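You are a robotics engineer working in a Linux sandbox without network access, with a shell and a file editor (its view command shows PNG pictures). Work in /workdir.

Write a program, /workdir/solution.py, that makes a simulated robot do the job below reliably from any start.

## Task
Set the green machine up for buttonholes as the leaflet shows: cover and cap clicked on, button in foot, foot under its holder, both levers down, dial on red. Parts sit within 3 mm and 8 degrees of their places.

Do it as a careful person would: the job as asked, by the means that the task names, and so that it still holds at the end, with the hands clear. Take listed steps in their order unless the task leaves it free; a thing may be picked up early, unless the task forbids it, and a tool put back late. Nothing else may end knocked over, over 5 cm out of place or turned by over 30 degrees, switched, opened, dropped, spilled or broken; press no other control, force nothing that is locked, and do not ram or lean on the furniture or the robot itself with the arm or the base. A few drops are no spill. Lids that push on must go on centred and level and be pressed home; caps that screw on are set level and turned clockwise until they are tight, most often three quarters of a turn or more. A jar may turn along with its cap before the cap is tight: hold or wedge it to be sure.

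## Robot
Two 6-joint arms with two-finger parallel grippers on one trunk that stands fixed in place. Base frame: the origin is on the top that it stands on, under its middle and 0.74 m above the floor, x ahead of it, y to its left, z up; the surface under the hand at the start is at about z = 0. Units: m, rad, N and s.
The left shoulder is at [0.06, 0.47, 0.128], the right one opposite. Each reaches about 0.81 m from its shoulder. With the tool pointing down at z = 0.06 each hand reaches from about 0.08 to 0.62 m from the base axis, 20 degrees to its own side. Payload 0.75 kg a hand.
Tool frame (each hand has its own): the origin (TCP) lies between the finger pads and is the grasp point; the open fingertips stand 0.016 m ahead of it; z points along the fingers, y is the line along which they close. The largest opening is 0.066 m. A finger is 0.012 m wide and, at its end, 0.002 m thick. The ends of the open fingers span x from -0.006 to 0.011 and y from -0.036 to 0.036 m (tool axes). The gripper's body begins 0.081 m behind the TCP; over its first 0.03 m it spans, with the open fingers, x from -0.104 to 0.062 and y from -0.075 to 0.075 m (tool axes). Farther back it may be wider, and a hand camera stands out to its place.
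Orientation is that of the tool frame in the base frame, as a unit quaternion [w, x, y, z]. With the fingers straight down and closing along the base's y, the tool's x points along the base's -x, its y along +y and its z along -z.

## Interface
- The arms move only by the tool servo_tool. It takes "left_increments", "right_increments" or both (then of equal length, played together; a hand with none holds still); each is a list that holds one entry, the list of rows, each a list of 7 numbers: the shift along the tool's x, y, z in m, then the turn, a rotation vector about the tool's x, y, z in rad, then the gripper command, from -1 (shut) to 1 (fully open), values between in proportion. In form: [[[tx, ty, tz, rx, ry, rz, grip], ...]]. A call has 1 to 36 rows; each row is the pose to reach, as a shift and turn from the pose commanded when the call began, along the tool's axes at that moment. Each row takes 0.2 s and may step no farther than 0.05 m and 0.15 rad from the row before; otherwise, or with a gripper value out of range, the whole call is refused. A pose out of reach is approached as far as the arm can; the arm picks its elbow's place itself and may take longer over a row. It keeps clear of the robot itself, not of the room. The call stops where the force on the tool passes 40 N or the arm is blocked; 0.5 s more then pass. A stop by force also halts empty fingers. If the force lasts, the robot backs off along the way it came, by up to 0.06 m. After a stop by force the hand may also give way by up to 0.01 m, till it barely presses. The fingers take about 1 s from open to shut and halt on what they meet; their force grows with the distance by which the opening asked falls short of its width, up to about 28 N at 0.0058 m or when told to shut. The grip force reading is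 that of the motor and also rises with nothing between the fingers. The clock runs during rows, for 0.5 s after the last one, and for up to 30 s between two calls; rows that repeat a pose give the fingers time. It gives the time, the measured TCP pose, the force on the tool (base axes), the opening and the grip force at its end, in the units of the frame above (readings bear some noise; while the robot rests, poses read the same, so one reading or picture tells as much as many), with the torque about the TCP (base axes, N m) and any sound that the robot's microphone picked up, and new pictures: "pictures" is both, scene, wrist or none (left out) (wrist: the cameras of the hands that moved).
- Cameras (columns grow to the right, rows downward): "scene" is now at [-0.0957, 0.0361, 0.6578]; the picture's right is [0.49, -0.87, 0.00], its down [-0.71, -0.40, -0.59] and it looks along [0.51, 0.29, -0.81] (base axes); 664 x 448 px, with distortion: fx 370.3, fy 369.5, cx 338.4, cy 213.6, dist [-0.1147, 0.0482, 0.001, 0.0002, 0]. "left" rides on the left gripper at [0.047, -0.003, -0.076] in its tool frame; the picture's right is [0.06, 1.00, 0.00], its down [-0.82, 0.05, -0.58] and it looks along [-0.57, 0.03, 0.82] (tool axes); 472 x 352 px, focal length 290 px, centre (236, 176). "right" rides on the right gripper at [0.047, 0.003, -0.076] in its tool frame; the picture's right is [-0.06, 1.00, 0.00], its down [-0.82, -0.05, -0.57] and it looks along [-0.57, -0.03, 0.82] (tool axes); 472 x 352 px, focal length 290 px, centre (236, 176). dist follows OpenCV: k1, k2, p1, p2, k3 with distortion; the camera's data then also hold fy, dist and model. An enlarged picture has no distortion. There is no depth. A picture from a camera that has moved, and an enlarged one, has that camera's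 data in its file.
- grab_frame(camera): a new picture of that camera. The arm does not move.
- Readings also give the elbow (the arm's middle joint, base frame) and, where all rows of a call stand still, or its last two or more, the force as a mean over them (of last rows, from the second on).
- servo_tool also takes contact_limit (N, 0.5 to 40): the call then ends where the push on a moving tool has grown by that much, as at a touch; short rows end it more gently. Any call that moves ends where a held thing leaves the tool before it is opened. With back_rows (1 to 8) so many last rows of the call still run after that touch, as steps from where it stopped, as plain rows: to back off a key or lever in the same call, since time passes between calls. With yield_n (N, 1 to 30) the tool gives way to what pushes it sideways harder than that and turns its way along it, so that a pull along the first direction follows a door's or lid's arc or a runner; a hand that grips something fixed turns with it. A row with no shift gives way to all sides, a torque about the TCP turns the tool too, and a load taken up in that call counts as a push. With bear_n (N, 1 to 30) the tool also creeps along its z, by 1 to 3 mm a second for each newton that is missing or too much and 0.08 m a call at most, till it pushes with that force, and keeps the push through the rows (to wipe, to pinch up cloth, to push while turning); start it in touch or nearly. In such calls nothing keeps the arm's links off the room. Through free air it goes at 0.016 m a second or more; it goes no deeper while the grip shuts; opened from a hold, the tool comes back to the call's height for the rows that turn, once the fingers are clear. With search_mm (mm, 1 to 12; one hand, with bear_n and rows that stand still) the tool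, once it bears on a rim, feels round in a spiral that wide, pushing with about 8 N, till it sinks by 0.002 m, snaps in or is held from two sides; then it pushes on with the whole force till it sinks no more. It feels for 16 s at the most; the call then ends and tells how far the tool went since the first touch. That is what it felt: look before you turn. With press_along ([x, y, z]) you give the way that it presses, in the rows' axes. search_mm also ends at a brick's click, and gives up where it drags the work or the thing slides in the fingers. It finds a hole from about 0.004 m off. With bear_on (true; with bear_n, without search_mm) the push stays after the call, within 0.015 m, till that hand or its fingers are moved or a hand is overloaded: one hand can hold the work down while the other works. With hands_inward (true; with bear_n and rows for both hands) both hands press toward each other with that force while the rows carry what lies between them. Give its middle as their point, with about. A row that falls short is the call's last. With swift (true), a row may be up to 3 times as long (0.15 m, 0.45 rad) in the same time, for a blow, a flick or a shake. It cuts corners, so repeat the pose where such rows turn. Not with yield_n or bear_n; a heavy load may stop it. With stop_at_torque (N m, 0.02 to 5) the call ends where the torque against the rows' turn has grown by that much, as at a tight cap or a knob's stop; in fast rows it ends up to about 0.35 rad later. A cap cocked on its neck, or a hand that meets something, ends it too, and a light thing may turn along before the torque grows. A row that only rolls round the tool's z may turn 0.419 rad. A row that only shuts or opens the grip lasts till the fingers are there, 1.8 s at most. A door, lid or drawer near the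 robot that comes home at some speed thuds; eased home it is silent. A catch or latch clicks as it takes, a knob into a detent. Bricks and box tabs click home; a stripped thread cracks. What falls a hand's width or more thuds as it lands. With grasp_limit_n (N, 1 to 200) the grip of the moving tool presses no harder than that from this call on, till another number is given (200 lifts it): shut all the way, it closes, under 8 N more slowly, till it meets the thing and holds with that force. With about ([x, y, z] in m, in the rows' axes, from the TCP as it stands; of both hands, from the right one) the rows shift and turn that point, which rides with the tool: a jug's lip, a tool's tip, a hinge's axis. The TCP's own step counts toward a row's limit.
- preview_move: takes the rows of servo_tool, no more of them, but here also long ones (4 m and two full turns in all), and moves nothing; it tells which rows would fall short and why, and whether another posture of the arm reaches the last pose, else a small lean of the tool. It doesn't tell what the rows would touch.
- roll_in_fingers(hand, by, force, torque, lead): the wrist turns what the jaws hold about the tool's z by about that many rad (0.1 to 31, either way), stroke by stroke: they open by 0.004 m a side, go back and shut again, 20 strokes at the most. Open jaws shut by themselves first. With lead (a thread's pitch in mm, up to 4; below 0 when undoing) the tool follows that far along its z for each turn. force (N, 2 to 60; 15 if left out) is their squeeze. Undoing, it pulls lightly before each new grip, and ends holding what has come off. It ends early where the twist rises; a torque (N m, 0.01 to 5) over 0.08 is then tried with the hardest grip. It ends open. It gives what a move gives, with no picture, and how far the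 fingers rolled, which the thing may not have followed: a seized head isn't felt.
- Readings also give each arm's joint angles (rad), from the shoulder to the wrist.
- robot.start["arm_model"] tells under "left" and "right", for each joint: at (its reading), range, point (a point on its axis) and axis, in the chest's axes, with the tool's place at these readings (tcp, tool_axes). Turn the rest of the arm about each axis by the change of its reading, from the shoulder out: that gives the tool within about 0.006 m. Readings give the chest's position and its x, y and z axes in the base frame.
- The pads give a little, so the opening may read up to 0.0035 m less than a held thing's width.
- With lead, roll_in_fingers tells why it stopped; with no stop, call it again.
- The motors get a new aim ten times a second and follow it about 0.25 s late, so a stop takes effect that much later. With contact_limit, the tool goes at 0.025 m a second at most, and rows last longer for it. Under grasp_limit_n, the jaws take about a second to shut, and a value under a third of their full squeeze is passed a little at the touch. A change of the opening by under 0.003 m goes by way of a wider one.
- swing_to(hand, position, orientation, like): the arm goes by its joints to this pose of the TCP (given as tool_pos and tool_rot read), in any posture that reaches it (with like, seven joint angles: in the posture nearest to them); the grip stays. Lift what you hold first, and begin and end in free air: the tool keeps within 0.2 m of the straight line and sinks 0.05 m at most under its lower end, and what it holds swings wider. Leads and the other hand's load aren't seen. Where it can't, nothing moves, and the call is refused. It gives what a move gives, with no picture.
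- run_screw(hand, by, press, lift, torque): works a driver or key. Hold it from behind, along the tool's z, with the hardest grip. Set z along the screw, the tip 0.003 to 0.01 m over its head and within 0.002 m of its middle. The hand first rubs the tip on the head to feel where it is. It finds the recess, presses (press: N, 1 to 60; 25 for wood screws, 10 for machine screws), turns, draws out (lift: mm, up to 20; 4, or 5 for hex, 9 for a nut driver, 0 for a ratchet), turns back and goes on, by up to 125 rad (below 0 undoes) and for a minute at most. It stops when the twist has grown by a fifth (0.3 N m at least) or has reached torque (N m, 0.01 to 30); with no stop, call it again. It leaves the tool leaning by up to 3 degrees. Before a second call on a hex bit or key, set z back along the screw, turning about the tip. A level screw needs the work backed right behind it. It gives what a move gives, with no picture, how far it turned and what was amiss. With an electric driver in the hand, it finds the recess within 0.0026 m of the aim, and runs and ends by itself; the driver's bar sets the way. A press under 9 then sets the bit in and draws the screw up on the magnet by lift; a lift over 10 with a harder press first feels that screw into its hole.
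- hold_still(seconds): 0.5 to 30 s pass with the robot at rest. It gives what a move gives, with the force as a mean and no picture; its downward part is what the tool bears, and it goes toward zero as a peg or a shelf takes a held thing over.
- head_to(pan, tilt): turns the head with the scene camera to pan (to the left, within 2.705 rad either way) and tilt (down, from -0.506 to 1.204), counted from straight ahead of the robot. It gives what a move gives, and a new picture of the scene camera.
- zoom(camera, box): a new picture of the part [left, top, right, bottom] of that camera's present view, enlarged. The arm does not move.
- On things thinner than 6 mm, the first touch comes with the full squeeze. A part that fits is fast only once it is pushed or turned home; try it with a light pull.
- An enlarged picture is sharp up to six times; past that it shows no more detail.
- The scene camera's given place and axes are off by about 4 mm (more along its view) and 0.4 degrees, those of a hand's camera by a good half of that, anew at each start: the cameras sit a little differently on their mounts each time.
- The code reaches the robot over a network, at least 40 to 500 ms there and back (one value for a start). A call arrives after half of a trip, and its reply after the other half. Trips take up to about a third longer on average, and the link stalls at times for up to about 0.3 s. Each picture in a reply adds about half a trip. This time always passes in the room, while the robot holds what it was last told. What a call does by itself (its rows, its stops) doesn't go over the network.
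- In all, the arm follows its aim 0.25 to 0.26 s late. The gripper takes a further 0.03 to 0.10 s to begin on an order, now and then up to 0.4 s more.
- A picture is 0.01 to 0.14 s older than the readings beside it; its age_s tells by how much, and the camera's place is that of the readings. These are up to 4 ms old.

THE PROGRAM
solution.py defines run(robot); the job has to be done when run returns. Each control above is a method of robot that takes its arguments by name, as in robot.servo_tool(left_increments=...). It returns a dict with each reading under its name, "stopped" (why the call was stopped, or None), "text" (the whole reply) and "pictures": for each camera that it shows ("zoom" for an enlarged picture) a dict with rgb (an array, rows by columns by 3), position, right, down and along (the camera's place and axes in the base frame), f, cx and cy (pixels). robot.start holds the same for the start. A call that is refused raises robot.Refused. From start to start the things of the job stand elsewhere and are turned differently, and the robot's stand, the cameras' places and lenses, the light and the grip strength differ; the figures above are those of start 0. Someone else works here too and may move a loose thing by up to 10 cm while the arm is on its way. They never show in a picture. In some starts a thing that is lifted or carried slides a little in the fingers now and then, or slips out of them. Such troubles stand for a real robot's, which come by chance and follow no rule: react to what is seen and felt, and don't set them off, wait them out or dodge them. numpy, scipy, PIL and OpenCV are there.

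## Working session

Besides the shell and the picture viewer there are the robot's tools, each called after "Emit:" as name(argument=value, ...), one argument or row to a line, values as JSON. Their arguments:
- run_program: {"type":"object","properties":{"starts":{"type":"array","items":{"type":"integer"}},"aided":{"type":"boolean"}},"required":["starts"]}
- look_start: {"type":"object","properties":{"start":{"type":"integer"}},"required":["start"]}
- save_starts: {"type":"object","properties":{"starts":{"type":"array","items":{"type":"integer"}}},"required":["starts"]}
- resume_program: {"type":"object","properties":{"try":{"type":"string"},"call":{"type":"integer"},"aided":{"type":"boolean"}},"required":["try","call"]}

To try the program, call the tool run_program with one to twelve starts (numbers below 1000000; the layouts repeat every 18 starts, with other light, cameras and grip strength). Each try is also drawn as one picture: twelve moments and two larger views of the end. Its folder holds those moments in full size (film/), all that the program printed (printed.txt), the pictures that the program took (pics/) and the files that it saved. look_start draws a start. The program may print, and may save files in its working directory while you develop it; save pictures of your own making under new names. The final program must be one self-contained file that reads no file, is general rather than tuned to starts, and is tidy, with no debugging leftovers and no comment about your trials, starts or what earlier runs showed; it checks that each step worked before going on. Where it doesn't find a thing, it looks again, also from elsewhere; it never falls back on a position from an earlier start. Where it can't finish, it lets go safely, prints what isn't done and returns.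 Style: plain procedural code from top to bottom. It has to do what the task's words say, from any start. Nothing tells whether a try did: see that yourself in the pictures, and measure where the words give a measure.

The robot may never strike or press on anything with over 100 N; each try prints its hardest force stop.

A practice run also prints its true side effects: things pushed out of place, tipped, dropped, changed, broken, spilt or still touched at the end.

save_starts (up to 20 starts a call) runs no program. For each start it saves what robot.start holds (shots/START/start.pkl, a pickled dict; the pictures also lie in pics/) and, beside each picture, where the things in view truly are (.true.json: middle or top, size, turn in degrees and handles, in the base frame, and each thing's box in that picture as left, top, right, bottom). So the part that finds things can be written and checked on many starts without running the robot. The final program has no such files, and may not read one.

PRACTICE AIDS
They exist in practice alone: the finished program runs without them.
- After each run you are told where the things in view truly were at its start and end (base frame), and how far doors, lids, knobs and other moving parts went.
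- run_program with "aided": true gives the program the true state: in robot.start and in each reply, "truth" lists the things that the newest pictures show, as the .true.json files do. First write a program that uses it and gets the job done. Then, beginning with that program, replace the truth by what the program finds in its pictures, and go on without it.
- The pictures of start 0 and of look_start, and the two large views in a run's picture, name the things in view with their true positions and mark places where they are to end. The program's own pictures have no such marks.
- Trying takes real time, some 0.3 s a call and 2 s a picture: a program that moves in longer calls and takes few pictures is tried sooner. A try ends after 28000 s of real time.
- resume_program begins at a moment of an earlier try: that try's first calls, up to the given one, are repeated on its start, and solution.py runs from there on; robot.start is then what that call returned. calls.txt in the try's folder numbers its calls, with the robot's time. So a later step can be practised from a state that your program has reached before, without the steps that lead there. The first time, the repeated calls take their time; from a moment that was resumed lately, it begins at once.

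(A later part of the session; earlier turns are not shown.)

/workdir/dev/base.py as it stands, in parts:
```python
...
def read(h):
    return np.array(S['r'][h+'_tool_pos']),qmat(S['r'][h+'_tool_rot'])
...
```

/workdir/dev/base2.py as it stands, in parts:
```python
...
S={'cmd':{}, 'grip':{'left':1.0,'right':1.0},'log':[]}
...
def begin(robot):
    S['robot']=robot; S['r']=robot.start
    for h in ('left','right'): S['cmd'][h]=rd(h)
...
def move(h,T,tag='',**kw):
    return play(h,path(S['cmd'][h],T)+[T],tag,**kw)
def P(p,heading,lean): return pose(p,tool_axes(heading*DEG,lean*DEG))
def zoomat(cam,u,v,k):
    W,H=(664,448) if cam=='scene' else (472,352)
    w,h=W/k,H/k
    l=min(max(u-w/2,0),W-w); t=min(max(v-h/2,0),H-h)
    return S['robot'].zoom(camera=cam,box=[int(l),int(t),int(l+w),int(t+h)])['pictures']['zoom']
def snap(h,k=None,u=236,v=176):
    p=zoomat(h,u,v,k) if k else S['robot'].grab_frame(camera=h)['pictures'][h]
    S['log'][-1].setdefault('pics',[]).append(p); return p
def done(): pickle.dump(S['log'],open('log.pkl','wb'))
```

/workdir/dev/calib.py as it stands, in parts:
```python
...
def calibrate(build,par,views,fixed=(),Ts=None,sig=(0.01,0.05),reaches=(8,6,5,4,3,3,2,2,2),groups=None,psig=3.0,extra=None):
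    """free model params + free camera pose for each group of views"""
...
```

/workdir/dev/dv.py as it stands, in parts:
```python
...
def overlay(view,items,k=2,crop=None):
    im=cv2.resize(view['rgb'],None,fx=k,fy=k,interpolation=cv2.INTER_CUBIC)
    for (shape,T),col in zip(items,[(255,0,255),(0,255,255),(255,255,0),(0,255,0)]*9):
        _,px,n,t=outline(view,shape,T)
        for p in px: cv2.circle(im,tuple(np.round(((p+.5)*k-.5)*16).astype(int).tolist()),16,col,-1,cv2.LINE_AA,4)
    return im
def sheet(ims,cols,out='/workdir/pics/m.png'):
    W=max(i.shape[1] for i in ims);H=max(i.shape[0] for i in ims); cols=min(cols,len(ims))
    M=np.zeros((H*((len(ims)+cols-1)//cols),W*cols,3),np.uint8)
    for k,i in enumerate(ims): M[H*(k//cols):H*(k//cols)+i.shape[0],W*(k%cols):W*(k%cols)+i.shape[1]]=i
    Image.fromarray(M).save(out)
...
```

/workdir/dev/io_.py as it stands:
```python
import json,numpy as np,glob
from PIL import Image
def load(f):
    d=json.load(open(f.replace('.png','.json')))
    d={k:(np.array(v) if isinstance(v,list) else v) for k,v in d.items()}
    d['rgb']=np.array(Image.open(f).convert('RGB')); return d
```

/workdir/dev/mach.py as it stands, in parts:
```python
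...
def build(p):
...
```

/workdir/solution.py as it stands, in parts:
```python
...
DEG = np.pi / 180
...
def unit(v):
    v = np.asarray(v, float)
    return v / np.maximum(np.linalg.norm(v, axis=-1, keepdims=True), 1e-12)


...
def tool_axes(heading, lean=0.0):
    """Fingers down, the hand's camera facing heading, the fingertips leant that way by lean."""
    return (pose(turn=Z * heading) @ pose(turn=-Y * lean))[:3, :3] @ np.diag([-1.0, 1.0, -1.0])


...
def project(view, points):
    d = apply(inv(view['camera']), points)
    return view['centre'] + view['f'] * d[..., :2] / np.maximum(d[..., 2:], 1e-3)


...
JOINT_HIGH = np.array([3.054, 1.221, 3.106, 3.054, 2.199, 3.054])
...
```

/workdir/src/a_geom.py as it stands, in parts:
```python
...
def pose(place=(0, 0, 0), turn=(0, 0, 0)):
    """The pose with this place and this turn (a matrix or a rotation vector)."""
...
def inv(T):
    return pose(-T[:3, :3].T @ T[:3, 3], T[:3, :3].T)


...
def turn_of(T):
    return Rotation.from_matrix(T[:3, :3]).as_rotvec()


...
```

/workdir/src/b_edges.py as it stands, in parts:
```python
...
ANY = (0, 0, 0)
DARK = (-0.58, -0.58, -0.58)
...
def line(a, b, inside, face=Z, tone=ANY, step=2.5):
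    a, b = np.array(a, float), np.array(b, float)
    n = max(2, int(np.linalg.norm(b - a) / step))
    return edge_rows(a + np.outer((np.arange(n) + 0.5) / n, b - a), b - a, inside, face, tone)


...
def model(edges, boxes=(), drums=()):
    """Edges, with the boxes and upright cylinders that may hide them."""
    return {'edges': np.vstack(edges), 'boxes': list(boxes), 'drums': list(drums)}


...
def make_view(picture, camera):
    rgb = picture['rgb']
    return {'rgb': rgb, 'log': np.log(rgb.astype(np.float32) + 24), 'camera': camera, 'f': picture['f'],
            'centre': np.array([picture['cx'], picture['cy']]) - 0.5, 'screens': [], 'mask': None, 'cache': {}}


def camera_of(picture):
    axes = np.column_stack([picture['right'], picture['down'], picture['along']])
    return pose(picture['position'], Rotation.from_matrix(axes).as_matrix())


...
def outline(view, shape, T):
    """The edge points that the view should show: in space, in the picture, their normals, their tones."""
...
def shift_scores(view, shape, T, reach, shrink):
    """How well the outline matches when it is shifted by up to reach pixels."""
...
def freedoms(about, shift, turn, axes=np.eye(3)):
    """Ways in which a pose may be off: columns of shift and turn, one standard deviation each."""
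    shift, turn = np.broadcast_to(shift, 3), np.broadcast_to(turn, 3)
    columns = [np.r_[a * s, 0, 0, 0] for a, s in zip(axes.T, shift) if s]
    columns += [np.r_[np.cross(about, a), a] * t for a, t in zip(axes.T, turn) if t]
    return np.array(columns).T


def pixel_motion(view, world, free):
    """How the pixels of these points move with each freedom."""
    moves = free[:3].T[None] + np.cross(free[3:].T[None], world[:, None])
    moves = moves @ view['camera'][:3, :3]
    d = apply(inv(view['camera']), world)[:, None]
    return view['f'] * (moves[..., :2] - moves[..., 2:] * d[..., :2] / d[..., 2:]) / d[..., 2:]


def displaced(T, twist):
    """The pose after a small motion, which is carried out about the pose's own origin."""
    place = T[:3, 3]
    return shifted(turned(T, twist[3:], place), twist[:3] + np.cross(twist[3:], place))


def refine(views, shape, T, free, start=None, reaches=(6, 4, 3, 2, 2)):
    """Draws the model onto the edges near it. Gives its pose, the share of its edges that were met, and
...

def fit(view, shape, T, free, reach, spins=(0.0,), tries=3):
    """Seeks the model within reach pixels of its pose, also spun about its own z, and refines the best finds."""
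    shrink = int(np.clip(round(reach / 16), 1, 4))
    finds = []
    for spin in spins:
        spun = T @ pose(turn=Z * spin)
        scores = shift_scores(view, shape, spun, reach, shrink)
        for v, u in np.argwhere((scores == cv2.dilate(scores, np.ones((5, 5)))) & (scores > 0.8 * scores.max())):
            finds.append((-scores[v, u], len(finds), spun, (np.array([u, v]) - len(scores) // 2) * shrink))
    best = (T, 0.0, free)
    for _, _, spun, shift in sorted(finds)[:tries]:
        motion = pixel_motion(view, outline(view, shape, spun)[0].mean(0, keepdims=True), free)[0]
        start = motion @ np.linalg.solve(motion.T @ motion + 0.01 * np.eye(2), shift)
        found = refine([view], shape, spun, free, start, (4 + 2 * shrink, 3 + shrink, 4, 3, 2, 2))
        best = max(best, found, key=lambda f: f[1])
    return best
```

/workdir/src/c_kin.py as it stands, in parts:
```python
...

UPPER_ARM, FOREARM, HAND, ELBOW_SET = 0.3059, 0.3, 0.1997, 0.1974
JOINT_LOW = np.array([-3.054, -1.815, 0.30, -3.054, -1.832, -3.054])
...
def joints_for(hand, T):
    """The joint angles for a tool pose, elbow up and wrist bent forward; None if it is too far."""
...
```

```bash
cd /workdir/dev
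cat > an1.py <<'E'
from dv import *
import mach
par,_=pickle.load(open('mach.pkl','rb')); M=mach.build(par)
for run in sys.argv[1:]:
    L=pickle.load(open(f'../runs/{run}/log.pkl','rb')); T0=None
    for e in L:
        h=e['h']; q=joints_for(h,e['read']); qc=joints_for(h,e['cmd'])
        s=f"{e['tag'][:22]:22s} err {((e['read']-e['cmd'])[:3,3]*1000).round(1)} dq {((q-qc)*1000).round(1)} f {e['f']}"
        if 'pics' in e and e['tag']!='grip':
            p=e['pics'][0]; v=make_view(p,camera_of(p))
            T,m,_=fit(v,M,np.eye(4),freedoms(v['camera'][:3,3],0.008,0.04),40,tries=4)
            tip=e['read']@pose([0,0,0.012]); tr=inv(T)@tip
            s+=f" | {m:.2f} {((tr-tip)[:3,3]*1000).round(2)} {np.degrees(turn_of(inv(T))).round(2)}"
        print(s)
E
python3 an1.py 007_start0 | sed 's/  */ /g'; python3 an1.py 007_start13 | grep '|' | sed 's/  */ /g'
```

```text
 err [ 0.5 3.4 -1.7] dq [ 1.8 -3.8 10.8 4.8 1.8 -7. ] f [-3.6, 9.0, -4.8]
 err [ 0.3 -0.4 0.4] dq [ -1.1 6.9 -10.8 2. 12.7 -0.6] f [0.1, 0.3, 3.6]
T0 err [-0.6 0.4 2.3] dq [-2.4 -2.5 -3. 1.6 8.8 -2.8] f [0.4, -1.3, 5.3] | 0.86 [ 5.02 -10.51 4.16] [ 1.51 -2.46 -3.64]
step [1. 0. 0.] 1 err [-0.8 0.2 0.6] dq [-3.1 0.7 -2.2 2.7 7.3 -3.6] f [-1.0, 0.5, 3.5]
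step [1. 0. 0.] 2 err [-1.8 0.2 0.4] dq [-4.5 1.3 -3.4 -0.2 10.6 -2.6] f [-1.7, 1.4, 3.7]
step [1. 0. 0.] 4 err [-1.1 1.2 -0.5] dq [-3.5 0.7 1.9 3.9 7.6 -3.5] f [-2.7, 4.7, 1.4]
step [1. 0. 0.] 6 err [-1.8 1.8 -0.3] dq [-3.9 -2.3 5.3 2. 6.9 -1.4] f [-3.1, 6.5, 2.1]
step [1. 0. 0.] 8 err [-1.9 2.6 -0.5] dq [-4.8 -2. 6.2 4.5 10.9 -4.6] f [-1.9, 4.3, 2.6]
step [1. 0. 0.] 10 err [-2.3 3. -0.7] dq [-4.7 -2.5 6.8 1.8 12. -0.9] f [-2.9, 8.7, 0.8] | 0.83 [ 5.47 -10.28 4.2 ] [ 1.24 -1.47 -3.63]
step [1. 0. 0.] 9 err [-0.9 3.1 -1.2] dq [-1.7 -1. 6.1 2.1 9.7 1. ] f [-3.7, 10.5, 0.7]
step [1. 0. 0.] 8 err [ 0.1 2.6 -1.2] dq [-0.6 0.6 4.6 4.8 7.7 -1.8] f [-2.2, 8.1, -0.3]
step [1. 0. 0.] 6 err [ 1.9 2.4 -1.1] dq [3.4 1. 3.4 4.6 3.4 3.2] f [-1.1, 5.2, -0.2]
step [1. 0. 0.] 4 err [ 2.4 1.2 -1.1] dq [ 3.7 5.1 -3.2 3.8 5.2 5.3] f [0.0, 1.7, 0.9]
step [1. 0. 0.] 2 err [ 3.6 0.8 -1.1] dq [ 6.1 6.9 -6.1 3.5 4.2 9.9] f [0.5, 2.4, 0.2]
step [1. 0. 0.] 0 err [ 2.9 -0.3 -1.2] dq [ 4.4 7.8 -7.2 3.4 2.1 5.6] f [2.1, -1.9, 1.7]
step [1. 0. 0.] -4 err [ 3.3 -0.9 -1.4] dq [ 4.8 10.9 -11.6 3. 4.2 9.3] f [0.4, -2.3, 1.0]
step [1. 0. 0.] -8 err [ 2.2 -1.9 -2.7] dq [ 3.1 13.5 -12. 0.8 1.6 7. ] f [1.7, -6.3, 1.0] | 0.83 [ 4.72 -10.98 4.52] [ 1.47 -2.46 -3.62]
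step [1. 0. 0.] 0 err [ 0.4 1.4 -2.7] dq [-0.1 8.2 -3.5 1.7 11. 3.3] f [-1.3, 8.7, -0.2]
step [0. 1. 0.] 1 err [ 0.5 0.1 -2.7] dq [-0.4 10.7 -7.6 1.2 9.9 5.4] f [1.1, -4.9, 1.7]
step [0. 1. 0.] 2 err [ 0.8 -0.8 -3.2] dq [ -0.2 14.3 -11.6 1.1 10.1 5.8] f [1.4, -8.2, 2.3]
step [0. 1. 0.] 4 err [ 0.6 -1.7 -4.8] dq [ -0.7 19.6 -15.2 -0.5 10.3 7.7] f [1.8, -10.3, 0.7]
step [0. 1. 0.] 6 err [ 0.1 -1.7 -7.9] dq [ -1.9 27.3 -17.2 -1.1 13.5 8.1] f [1.9, -12.6, 0.0]
step [0. 1. 0.] 8 err [ 0. -0.9 -10. ] dq [ -1.1 27.9 -11.2 -1.2 8.6 9.6] f [2.4, -15.9, -1.0]
step [0. 1. 0.] 10 err [ 0.4 -0.2 -9. ] dq [ 0.1 25.3 -10.3 -1.7 9.9 9.9] f [3.3, -14.8, -1.7] | 0.58 [ 8.12 -11.05 8.64] [-0.31 2.24 -2.52]
step [0. 1. 0.] 9 err [ 0.5 0.9 -8.9] dq [ 0.2 22.3 -5.1 1. 8.7 5.6] f [2.7, -9.3, -0.9]
step [0. 1. 0.] 8 err [ 0.5 1.9 -8.7] dq [ 1.1 17.5 1.8 1.7 4. 6.2] f [0.7, -1.1, -3.3]
step [0. 1. 0.] 6 err [ 1. 2.2 -6.5] dq [ 2. 12.6 2.4 2.6 4.3 3.8] f [-0.7, 6.9, -3.6]
step [0. 1. 0.] 4 err [ 1.4 2.7 -4.1] dq [2.7 6.9 3.8 3.4 4.7 1.5] f [-2.0, 9.8, -2.4]
step [0. 1. 0.] 2 err [ 2.1 1.9 -0.9] dq [3.7 1.7 1.7 4.2 2.9 1.8] f [-2.6, 11.8, -1.0]
step [0. 1. 0.] 0 err [ 1.8 2.1 -1.2] dq [3.1 1.2 3.6 4.5 2.1 0.4] f [-1.6, 12.2, -1.3]
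step [0. 1. 0.] -4 err [ 1.7 1.7 -1.8] dq [2.8 2.6 3.4 4.9 0.8 1.2] f [-2.9, 12.8, -1.6]
step [0. 1. 0.] -8 err [ 1.3 1.9 -1.7] dq [1.8 2.7 2.9 4.7 3.5 1.4] f [-2.8, 12.0, -0.6] | 0.53 [ 7.46 -7.55 5.14] [-2.55 -0.8 0.99]
step [0. 1. 0.] 0 err [ -0.4 -0.5 -10.4] dq [ -2.6 28.4 -10.4 1.1 10.9 5.4] f [2.1, -15.0, -1.9]
step [0. 0. 1.] 1 err [ -0.5 -0.2 -11.2] dq [-2.6 28.3 -7.4 2. 8.6 3.4] f [3.7, -16.0, -0.9]
step [0. 0. 1.] 2 err [ -0.1 0.4 -11.9] dq [-1.4 27.6 -3.7 2.9 5.6 2.3] f [2.3, -11.0, -3.4]
step [0. 0. 1.] 4 err [ -0.1 0.4 -13.6] dq [-1.4 29.6 -0.8 4.2 1.8 -1. ] f [2.5, -8.1, -4.3]
step [0. 0. 1.] 6 err [ 0. 0.5 -14.6] dq [-1.3 31.2 0.1 5. 1. -0.1] f [1.4, -6.3, -5.4]
step [0. 0. 1.] 8 err [ 0.1 1.2 -14.8] dq [-0.7 28.8 4.7 5.6 -1.8 0.9] f [1.7, -3.3, -6.3]
step [0. 0. 1.] 10 err [ 0. 1.1 -15. ] dq [-1.2 30.6 2.5 5.4 1.4 -0.6] f [-0.1, -1.3, -7.4] | 0.66 [ 5.84 -11.09 5.5 ] [ 0.84 -1.27 -3.14]
step [0. 0. 1.] 9 err [ 0.1 1. -13.5] dq [-0.8 27.7 1.8 4.5 1.4 3.4] f [0.2, -3.1, -5.9]
step [0. 0. 1.] 8 err [ 0.3 1. -12.2] dq [-0.4 26.8 -1.3 3.4 5. 4.5] f [2.6, -10.5, -3.3]
step [0. 0. 1.] 6 err [ 0.4 0.9 -10. ] dq [-0.3 24.7 -5.6 1.6 10.1 9. ] f [0.8, -5.3, -3.8]
step [0. 0. 1.] 4 err [ 0.4 0.3 -7.8] dq [-0. 20.8 -7.3 0.1 9.2 9.2] f [0.6, -6.0, -0.7]
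step [0. 0. 1.] 2 err [ 0.4 -0.5 -5.9] dq [ -0.1 19.1 -11.3 -1.6 10.6 9.9] f [0.6, -4.4, 0.3]
step [0. 0. 1.] 0 err [ 0.6 -1. -3.8] dq [ -0.3 16.3 -13.5 -1. 11.4 9.2] f [1.3, -7.5, 1.5]
step [0. 0. 1.] -4 err [ 0.9 -1.1 -1.6] dq [ 0.2 11.1 -12.2 0. 9.1 7.6] f [0.9, -5.7, 3.6]
step [0. 0. 1.] -8 err [ 0.7 -0.4 -0.8] dq [ 0.4 6.6 -7.8 -0.1 7.1 7.2] f [0.7, -4.7, 2.6] | 0.85 [ 4.43 -11.01 3.68] [ 1.59 -2.77 -3.69]
step [0. 0. 1.] 0 err [ 0.5 2.1 -9.1] dq [ 0.5 17.2 4. 4.3 2.8 3.5] f [0.0, 2.1, -5.2]
before err [ 0.1 -0.1 -9.8] dq [-1.5 24.3 -4.9 3.8 5.4 3.1] f [2.6, -9.2, -2.8]
dither err [ 0.2 1. -9.1] dq [-0.2 21.3 -3.2 1.2 7.5 0.3] f [0.0, -0.6, -3.0] | 0.85 [ 4.72 -10.92 3.85] [ 1.5 -2.68 -3.72]
before err [ 1.1 0.5 -4.7] dq [ 0.9 14.5 -6.5 2.5 8.5 0. ] f [2.1, -7.5, 1.3]
dither err [ 1.4 0.6 -5.2] dq [ 2.3 14.7 -5.8 0.7 6.3 3.4] f [1.1, -3.8, -0.4] | 0.85 [ 4.68 -10.87 3.58] [ 1.49 -2.68 -3.75]
before err [ 1.4 2.3 -2.6] dq [ 3.4 1.3 7.3 2.8 -1.8 -5.1] f [-2.5, 13.0, -2.2]
dither err [ 0.8 0.8 -4.3] dq [ 1. 13.4 -7.1 0. 11.1 4.6] f [-0.9, 7.6, -1.0] | 0.53 [ 7.52 -7.57 5.1 ] [-2.96 -0.38 0.88]
before err [-1.1 -1.5 -8.9] dq [ -4.5 28.6 -16. -0.5 15.6 3. ] f [3.4, -14.0, -0.4]
dither err [ 1. 0.5 -7.6] dq [ 2.5 17.9 -4. -1.9 2.9 6.3] f [1.7, -9.6, -2.0] | 0.50 [ 6.4 -8.2 4.64] [-2.8 -0.55 0.86]
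before err [ -0.6 2.4 -11.5] dq [-0.1 18.4 9. 1.4 -1.1 -1. ] f [-0.5, 0.4, -4.1]
dither err [ 0.7 1.6 -9.1] dq [ 1.7 17. 3.6 2.2 0. 0.8] f [-0.4, -0.7, -1.8] | 0.82 [ 5.51 -10.34 4.17] [ 1.11 -1.36 -3.77]
before err [ 2. 0.8 -10.3] dq [ 4.4 24. -4.2 -0.4 1.6 3.2] f [3.4, -13.4, -1.8]
dither err [ 0.8 1. -7. ] dq [ 0.9 16.7 -2.6 2.1 5.5 -2.6] f [0.6, 1.0, -3.2] | 0.60 [ 6.69 -11.53 7.18] [ 0.58 0.65 -2.77]
before err [ 0.4 2.1 -3.1] dq [-0.2 3.8 6.1 6. 2.5 -0.8] f [-2.3, 10.7, -2.2]
dither err [-0. 0.8 -0.9] dq [-2.3 4.1 -1.4 6.1 8. -7.3] f [-0.1, 0.4, 2.0] | 0.84 [ 5.7 -10.23 4.7 ] [ 1.02 -1.38 -3.71]
before err [ 2. 0.7 -6.8] dq [ 2.5 19.8 -7.5 3.6 8.6 -2.2] f [2.6, -11.1, 0.3]
dither err [ 0. 0.5 -7.6] dq [-1.5 17.6 -1.1 4.8 3.8 -3.3] f [-0.3, -0.1, -3.7] | 0.51 [ 7.15 -8.24 4.87] [-3.03 0.01 0.56]
wait err [ 0.3 0.4 -6.6] dq [-0.8 16.1 -2.2 4.1 4.2 -3.4] f [-0.1, -1.2, -2.5]
grip err [ 0.4 0.4 -6.3] dq [-0.6 15.8 -2.8 3.8 4.8 -2.6] f [0.9, 0.3, -2.3]
grip err [ 0.6 0.2 -5.9] dq [-0.5 16.4 -5. 4. 6.6 -3.7] f [0.1, 1.2, -1.7]
grip err [ 0.2 0.2 -6. ] dq [-0.5 16.2 -5.3 1.1 6.9 -2.1] f [-0.1, -1.1, -2.0]
grip err [ 0.5 -0.1 -5.8] dq [-0.6 16.7 -6.1 3.1 6.7 -1. ] f [0.5, -8.2, 0.7]
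T0 err [ 0.2 -1.4 2.9] dq [ -1.3 1. -10.7 0.4 8.4 -2.2] f [-0.3, -0.6, 4.7] | 0.83 [-1.71 -9.06 -4.05] [-0.75 0.93 -0.88]
step [1. 0. 0.] 10 err [-0.8 1.4 0.1] dq [-2.6 -1.2 2.9 3.8 6.5 -4.7] f [-2.5, 6.8, 1.0] | 0.83 [-1.7 -8.97 -4.03] [-0.68 0.93 -0.92]
step [1. 0. 0.] -8 err [ 2.1 -1.7 -3.6] dq [ 2. 14.3 -9.1 4.6 -0.1 0.6] f [2.8, -7.1, 0.3] | 0.81 [-2.2 -9.08 -4.25] [-0.62 0.85 -0.83]
step [0. 1. 0.] 10 err [-0.8 -0.7 -9.5] dq [-3.8 24.9 -6.4 3.4 6.8 -2.6] f [3.9, -14.3, -2.1] | 0.83 [-1.8 -8.97 -4.45] [-0.64 1.04 -0.8 ]
step [0. 1. 0.] -8 err [ 1.4 3.2 -1.3] dq [ 2.3 -3.3 12. 7.7 -1.9 -6.2] f [-3.4, 12.5, -1.1] | 0.80 [-1.99 -9.08 -4.18] [-0.73 0.9 -0.91]
step [0. 0. 1.] 10 err [ -0.3 1.9 -13.7] dq [-1.5 23.2 10.7 7.7 -4.2 -5.8] f [0.1, 0.6, -7.1] | 0.84 [-2.05 -8.84 -4.41] [-0.75 0.89 -0.9 ]
step [0. 0. 1.] -8 err [ 0.6 -0.3 1.2] dq [-0.3 2.2 -6.7 1.8 7.6 2.7] f [0.4, -2.2, 4.0] | 0.82 [-1.92 -9.24 -4.29] [-0.59 1.04 -0.8 ]
dither err [ 1.8 1. -7.1] dq [ 2.2 18.5 -4.3 4.4 6.6 -2. ] f [-0.1, -1.2, -2.2] | 0.81 [-1.93 -8.89 -4.27] [-0.68 1. -0.84]
dither err [ 1.5 1.2 -5.1] dq [ 1.4 12.5 -0.8 6.4 4.2 0.4] f [0.1, -2.6, -0.6] | 0.83 [-1.97 -8.98 -4.49] [-0.62 0.93 -0.81]
dither err [ 0.1 0.4 -3.5] dq [-1.2 6.8 2.4 5.7 -0.2 -2.3] f [0.1, -3.4, 0.8] | 0.81 [-1.97 -9.08 -4.24] [-0.78 0.91 -0.87]
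dither err [ 0.8 1.8 -7.2] dq [ 0.8 17.6 -3.2 2.2 10.5 0.8] f [0.4, -1.6, -1.5] | 0.46 [-1.81 -8.85 2.45] [-1.85 1.34 -0.67]
dither err [ 0.7 0.7 -6.8] dq [-0.1 16.9 -2.9 4.5 6.2 -4.3] f [1.2, -2.5, -1.1] | 0.82 [-1.82 -8.99 -4.14] [-0.79 1. -0.88]
dither err [ 0.6 0.7 -7.6] dq [-1.3 18.4 -1.3 7.8 4.7 -2.2] f [-1.3, 3.2, -3.5] | 0.82 [-2.03 -8.97 -4.52] [-0.77 0.95 -0.84]
dither err [ 1.4 1.2 -1.3] dq [ 2.4 3.7 -1. 1.9 4.1 2. ] f [-0.7, 5.3, 0.2] | 0.82 [-2.03 -9.04 -3.85] [-0.76 0.9 -0.9 ]
dither err [ 0.2 0.7 -8.2] dq [-1.4 19.1 -1. 5.8 4.5 -3.9] f [2.0, -8.0, -1.4] | 0.82 [-2.07 -9.11 -4.26] [-0.72 0.99 -0.83]
```

```bash
cd /workdir
sed -i 's/0.3059, 0.3, 0.1997, 0.1974/0.30585, 0.3, 0.1997, 0.1959/' src/c_kin.py
python3 - <<'E'
import re
s=open('/workdir/src/b_edges.py').read()
i=s.index('def fit(')
s=s[:i]+'''def fit(view, shape, T, free, reach, guesses=None, tries=3):
    """Seeks the model within reach pixels of its pose, or of several guesses at it, and refines the best finds.
    A guess is a pose and a start among the freedoms."""
    shrink = int(np.clip(round(reach / 14), 1, 4))
    finds = []
    for guess, start in guesses or [(T, np.zeros(free.shape[1]))]:
        scores = shift_scores(view, shape, displaced(guess, free @ start), reach, shrink)
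        tops = (scores == cv2.dilate(scores, np.ones((5, 5)))) & (scores > 0.85 * scores.max())
        for v, u in np.argwhere(tops):
            finds.append((-scores[v, u], len(finds), guess, start, (np.array([u, v]) - len(scores) // 2) * shrink))
    best = (T, 0.0, free)
    for _, _, guess, start, shift in sorted(finds)[:tries]:
        middle = outline(view, shape, displaced(guess, free @ start))[0].mean(0, keepdims=True)
        motion = pixel_motion(view, middle, free)[0]
        start = start + motion @ np.linalg.solve(motion.T @ motion + 0.01 * np.eye(2), shift)
        found = refine([view], shape, guess, free, start, (3 + 2 * shrink, 3 + shrink, 4, 3, 3, 2, 2))
        best = max(best, found, key=lambda f: f[1])
    return best


def spread(view, shape, T, free, most=15):
    """Starts among the freedoms that cover the changes of the outline's form, which no shift makes up for."""
    world = outline(view, shape, T)[0]
    starts = [np.zeros(free.shape[1])]
    if len(world) >= 8:
        motion = pixel_motion(view, world, free)
        form = (motion - motion.mean(0)).transpose(0, 2, 1).reshape(-1, free.shape[1]) / np.sqrt(len(world))
        _, sizes, ways = np.linalg.svd(form, full_matrices=False)
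        for size, way in zip(sizes[:2], ways):
            n = min(int(size * 2 / 3.5), 2)
            starts = [s + way * k * 4.0 / (2 * n + 1) for s in starts for k in range(-n, n + 1)]
    return [(T, s) for s in sorted(starts, key=np.linalg.norm)[:most]]
'''
open('/workdir/src/b_edges.py','w').write(s)
E
cd dev; cat > fing.py <<'E'
from calib import *
def build1(p,gap):
    g=type('o',(),p); E=[]
    for s in (1,-1):
        y=gap/2+g.y0
        E.append(line((g.xb,s*(y+g.t),16),(g.xb+g.ax*40,s*(y+g.t+g.ay*40),-24),(-1,0,0),ANY,DARK,2))
        E.append(line((g.xa,s*y,16),(g.xa-g.bx*50,s*(y+g.by*50),-34),(0,s,0),ANY,DARK,2))
        E.append(line((g.xa,s*y,g.zt),(g.xb,s*y,g.zt),(0,s,0),ANY,DARK,0.8))
    return model(E)
par=dict(xa=-3,xb=7,t=1.5,y0=0,ax=0.3,ay=0.33,bx=0.27,by=0.03,zt=16)
def tv(p,r,h):
    q=r[h+'_tool_rot']; T=pose(r[h+'_tool_pos'],Rotation.from_quat([*q[1:],q[0]]).as_matrix())
    return make_view(p,inv(T)@camera_of(p))
views=[];gaps=[];groups=[];n=0; cams={'left':[],'right':[]}
for s in range(18):
    r=pickle.load(open(f'../shots/{s}/start.pkl','rb'))
    for h in ('left','right'):
        v=tv(r['pictures'][h],r,h); cams[h].append(np.r_[v['camera'][:3,3]*1000,np.degrees(turn_of(v['camera']))])
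        if s<12: views.append(v);gaps.append(r[h+'_finger_gap']*1000);groups.append(n);n+=1
for h in cams: print(h,np.mean(cams[h],0),np.std(cams[h],0))
for run,g in (('007_start0',0),):
    for e in pickle.load(open(f'../runs/{run}/log.pkl','rb')):
        if e['tag']=='grip':
            p=e['pics'][0]; v=make_view(p,views[0]['camera'].copy()); views.append(v); gaps.append(e['gap']*1000); groups.append(g)
print(gaps[-5:])
# per-view gap: wrap through outline by giving each view its own shape
import calib
real=calib.outline
for v,g in zip(views,gaps): v['gap']=g
calib.outline=lambda v,sh,T: real(v,sh.setdefault(v['gap'],build1(sh['p'],v['gap'])) if v['gap'] not in sh else sh[v['gap']],T)
c0=[v['camera'].copy() for v in views]
sc={k:(0.02 if k in('ax','ay','bx','by') else 1) for k in par}
par=calibrate(lambda p:{'p':{k:p[k]*sc[k] for k in p}},{k:par[k]/sc[k] for k in par},views,groups=groups,sig=(0.0015,0.003),reaches=(14,12,10,8,6,5,4,3,2,2),fixed=('zt',))
par={k:par[k]*sc[k] for k in par}; print(par)
d=np.array([np.r_[(v['camera']-c)[:3,3]*1000,np.degrees(turn_of(v['camera']@inv(c)))] for v,c in zip(views[:24],c0)]); print(d.mean(0),d.std(0))
sheet([overlay(v,[(build1(par,v['gap']),np.eye(4))],1) for v in views[:4]+views[-4:]],4)
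E
python3 fing.py
```

```text
left [ 46.934  -2.879 -75.474 -28.027 -26.428  83.607] [0.307 0.312 0.156 0.072 0.059 0.057]
right [ 46.92    2.83  -75.821 -26.846 -28.498  90.225] [0.474 0.409 0.131 0.074 0.06  0.051]
[66.0, 50.0, 33.0, 15.9, 4.0]
median resid 0.13
xa=-1.31(±0.3), xb=8.29(±0.4), t=2.78(±0.9), y0=0.03, ax=10.61(±0.4), ay=19.71(±1.4), bx=17.89(±0.3), by=4.91
{'xa': np.float64(-1.3062527429714503), 'xb': np.float64(8.290589221679806), 't': np.float64(2.777764769931301), 'y0': np.float64(0.026607638179450933), 'ax': np.float64(0.21211717088974566), 'ay': np.float64(0.39424530232676364), 'bx': np.float64(0.3578177990130591), 'by': np.float64(0.09811952790932535), 'zt': 16.0}
[-0.031  0.393  0.259 -0.018  0.001 -0.004] [1.507 0.962 1.834 0.076 0.058 0.105]
```

View /workdir/pics/m.png

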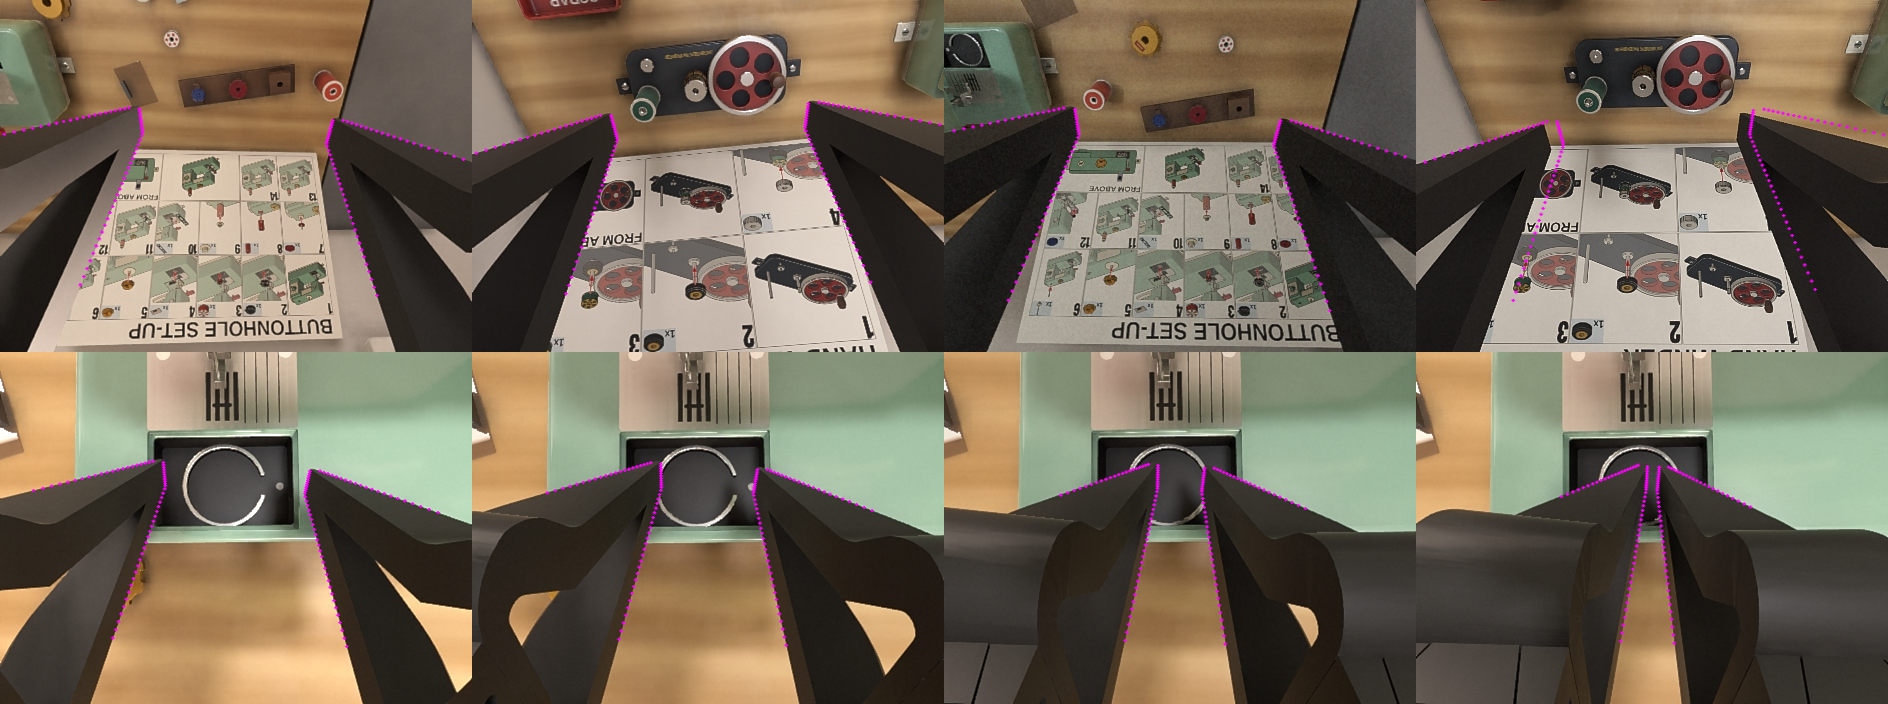

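```bash
cd /workdir
cat > dev/t.py <<'E'
CAMP={'left':np.array([0.047,-0.003,-0.076])}
def run(robot):
  try:
    begin(robot); h='left'
    r=robot.head_to(pan=0.6,tilt=0.95); sv=make_view(r['pictures']['scene'],camera_of(r['pictures']['scene']))
    tiles=[]
    for x,y in ((0.13,0.14),(0.13,0.40),(0.37,0.14),(0.37,0.40)):
        tiles.append(zoomat('scene',*project(sv,[x,y,0.0]),1250/sv['f']))
    r=robot.head_to(pan=0.0,tilt=0.9); sv=make_view(r['pictures']['scene'],camera_of(r['pictures']['scene']))
    T={t['name']:t for t in r['truth']+robot.start['truth']}
    off=np.array(T['green pattern dial']['centre'])-[0.285,-0.162,0.156]
    tiles.append(zoomat('scene',*project(sv,off+[0.35,-0.06,0.15]),1100/sv['f']))
    S['log'].append(dict(tag='tiles',pics=tiles,truth=T))
    if off[1]<0.01:
        for hd in (60,0):
            move(h,P([0.2,0.5,0.3],hd,-20)); snap(h)
        return
    for n in ['black bobbin basket','silk reel','long spool spindle','yellow buttonhole cam','red felt washer','coat button','grey sliding foot','plastic bobbin','reel cap','smoked well cover']:
        for dh,lean,dist in ((0,-30,0.21),(45,0,0.25),(-45,22,0.31)):
            c=np.array(T[n]['centre']); az=np.degrees(np.arctan2(c[1]-0.47,c[0]-0.06))
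            if n=='long spool spindle': dist+=0.06
            R=tool_axes((az+dh)*DEG,lean*DEG); p=c-R@unit([-0.57,0.03,0.82])*dist-R@CAMP[h]
            q=joints_for(h,pose(p,R))
            if q is None or (q>JOINT_HIGH).any() or np.hypot(p[0]-0.06,p[1]-0.47)<0.09: continue
            r=move(h,pose(p,R),n,pictures='wrist'); v=make_view(r['pictures'][h],camera_of(r['pictures'][h]))
            T.update({t['name']:t for t in r['truth']}); S['log'][-1]['truth']=T[n]
            snap(h,{'grey sliding foot':2.2,'long spool spindle':2.8,'smoked well cover':3,'silk reel':3}.get(n,4)*dist/0.24,*project(v,np.array(T[n]['centre'])))
  finally: done()
E
cat src/[a-c]_*.py dev/base2.py dev/t.py > solution.py
```

```text
(no output)
```

Emit:
run_program(
  starts=[4,15],
  aided=true,
)

```text
start 4: the program ran to its end; ended at 122 s after 67 calls; force stops 1, the hardest at 40 N; side effects: none; picture: runs/008_start4/film.png
truly, at the start (base frame, m): black bobbin basket middle [0.351, 0.389, 0.007], turned 94.0 degrees; plastic bobbin middle [0.208, 0.095, 0.006], turned 12.0 degrees; yellow buttonhole cam middle [0.421, 0.472, 0.008], turned -145.0 degrees; long spool spindle middle [0.201, 0.527, 0.045], turned 4.0 degrees; red felt washer middle [0.448, 0.299, 0.016], turned -100.0 degrees; silk reel middle [0.338, 0.496, 0.027], turned -87.0 degrees; grey sliding foot middle [0.301, 0.239, 0.005], turned 29.0 degrees; coat button middle [0.437, 0.238, 0.017], turned -100.0 degrees; smoked well cover middle [0.08, 0.176, 0.006], turned 14.0 degrees; reel cap middle [0.162, 0.249, 0.008], turned -55.0 degrees; red trip lever middle [0.433, 0.107, 0.132], slid to 0.0 (shut 0.0, open 0.036); spare machine foot holder middle [0.403, 0.082, 0.114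], slid to 0.0 (shut 0.0, open 0.009); green pattern dial middle [0.335, -0.112, 0.156], turned to -60.0 degrees (shut -60.0, open 60.0); small parts rest middle [0.448, 0.299, 0.01], turned -100.0 degrees; cream lifter lever middle [0.376, 0.012, 0.153], turned to 0.0 degrees (shut 0.0, open 55.0); buttonhole leaflet middle [0.621, 0.362, 0.133], turned -90.0 degrees
truly, at the end (base frame, m): black bobbin basket middle [0.351, 0.389, 0.007], turned 94.0 degrees; plastic bobbin middle [0.208, 0.095, 0.006], turned 12.0 degrees; long spool spindle middle [0.201, 0.527, 0.045], turned 4.0 degrees; red felt washer middle [0.448, 0.299, 0.016], turned -100.0 degrees; grey sliding foot middle [0.301, 0.239, 0.005], turned 29.0 degrees; coat button middle [0.437, 0.238, 0.017], turned -100.0 degrees; smoked well cover middle [0.08, 0.176, 0.006], turned 14.0 degrees; reel cap middle [0.162, 0.249, 0.008], turned -55.0 degrees; small parts rest middle [0.448, 0.299, 0.01], turned -100.0 degrees; spare machine foot holder middle [0.403, 0.082, 0.114], slid to 0.0 (shut 0.0, open 0.009); cream lifter lever middle [0.376, 0.012, 0.153], turned to 0.0 degrees (shut 0.0, open 55.0); green pattern dial middle [0.335, -0.112, 0.156], turned to -60.0 degrees (shut -60.0, open 60.0); buttonhole leaflet middle [0.621, 0.362, 0.133], turned -90.0 degrees
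truly, parts that move: red trip lever slides from 0 (shut) to 36 (open) mm: 0 at the start, 0 to 0 on the way, 0 at the end; spare machine foot holder slides from 0 (shut) to 9 (open) mm: 0 at the start, 0 to 0 on the way, 0 at the end; green pattern dial turns from -60 (shut) to 60 (open) degrees: -60 at the start, -60 to -60 on the way, -60 at the end; cream lifter lever turns from 0 (shut) to 55 (open) degrees: 0 at the start, 0 to 0 on the way, 0 at the end
stopped in row 11 (left hand): the force on the tool passed its limit at 40 N (the readings are from after the stop); the commanded pose is now the measured one

start 15: the program ran to its end; ended at 9 s after 11 calls; force stops 0; side effects: none; picture: runs/008_start15/film.png
truly, at the start (base frame, m): black bobbin basket middle [0.078, 0.281, 0.007], turned -56.0 degrees; plastic bobbin middle [0.175, 0.271, 0.006], turned -153.0 degrees; yellow buttonhole cam middle [0.371, 0.464, 0.008], turned -40.0 degrees; red felt washer middle [0.382, 0.299, 0.016], turned -73.0 degrees; silk reel middle [0.065, 0.344, 0.027], turned 111.0 degrees; grey sliding foot middle [0.247, 0.21, 0.005], turned -93.0 degrees; coat button middle [0.399, 0.24, 0.017], turned -73.0 degrees; smoked well cover middle [0.267, 0.456, 0.006], turned -67.0 degrees; reel cap middle [0.161, 0.092, 0.008], turned -25.0 degrees; green pattern dial middle [0.285, -0.162, 0.156], turned to -60.0 degrees (shut -60.0, open 60.0); red trip lever middle [0.383, 0.057, 0.132], slid to 0.0 (shut 0.0, open 0.036); small parts rest middle [0.382, 0.299, 0.01], turned -73.0 degrees; cream lifter lever middle [0.326, -0.038, 0.153], turned to 0.0 degrees (shut 0.0, open 55.0); buttonhole leaflet middle [0.583, 0.304, 0.133],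 turned -90.0 degrees
truly, at the end (base frame, m): black bobbin basket middle [0.078, 0.281, 0.007], turned -56.0 degrees; plastic bobbin middle [0.175, 0.271, 0.006], turned -153.0 degrees; yellow buttonhole cam middle [0.371, 0.464, 0.008], turned -40.0 degrees; red felt washer middle [0.382, 0.299, 0.016], turned -73.0 degrees; silk reel middle [0.065, 0.344, 0.027], turned 111.0 degrees; grey sliding foot middle [0.247, 0.21, 0.005], turned -93.0 degrees; coat button middle [0.399, 0.24, 0.017], turned -73.0 degrees; smoked well cover middle [0.267, 0.456, 0.006], turned -67.0 degrees; reel cap middle [0.161, 0.092, 0.008], turned -25.0 degrees; green pattern dial middle [0.285, -0.162, 0.156], turned to -60.0 degrees (shut -60.0, open 60.0); small parts rest middle [0.382, 0.299, 0.01], turned -73.0 degrees
truly, parts that move: green pattern dial turns from -60 (shut) to 60 (open) degrees: -60 at the start, -60 to -60 on the way, -60 at the end; red trip lever slides from 0 (shut) to 36 (open) mm: 0 at the start, 0 to 0 on the way, 0 at the end; cream lifter lever turns from 0 (shut) to 55 (open) degrees: 0 at the start, 0 to 0 on the way, 0 at the end; spare machine foot holder slides from 0 (shut) to 9 (open) mm: 0 at the start, 0 to 0 on the way, 0 at the end
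```

```bash
cd /workdir/dev; python3 - <<'E'
from dv import *
L=pickle.load(open('../runs/008_start4/log.pkl','rb'))
print([(i,e['tag']) for i,e in enumerate(L)])
sheet([cv2.resize(e['pics'][0]['rgb'],None,fx=.7,fy=.7,interpolation=cv2.INTER_AREA) for e in L[1:]],6)
E
```

```text
[(0, 'tiles'), (1, 'black bobbin basket'), (2, 'black bobbin basket'), (3, 'black bobbin basket'), (4, 'silk reel'), (5, 'silk reel'), (6, 'silk reel'), (7, 'long spool spindle'), (8, 'long spool spindle'), (9, 'long spool spindle'), (10, 'yellow buttonhole cam'), (11, 'yellow buttonhole cam'), (12, 'yellow buttonhole cam'), (13, 'red felt washer'), (14, 'red felt washer'), (15, 'red felt washer'), (16, 'coat button'), (17, 'coat button'), (18, 'coat button'), (19, 'grey sliding foot'), (20, 'grey sliding foot'), (21, 'grey sliding foot'), (22, 'plastic bobbin'), (23, 'plastic bobbin'), (24, 'plastic bobbin'), (25, 'reel cap'), (26, 'reel cap'), (27, 'reel cap'), (28, 'smoked well cover'), (29, 'smoked well cover'), (30, 'smoked well cover')]
```

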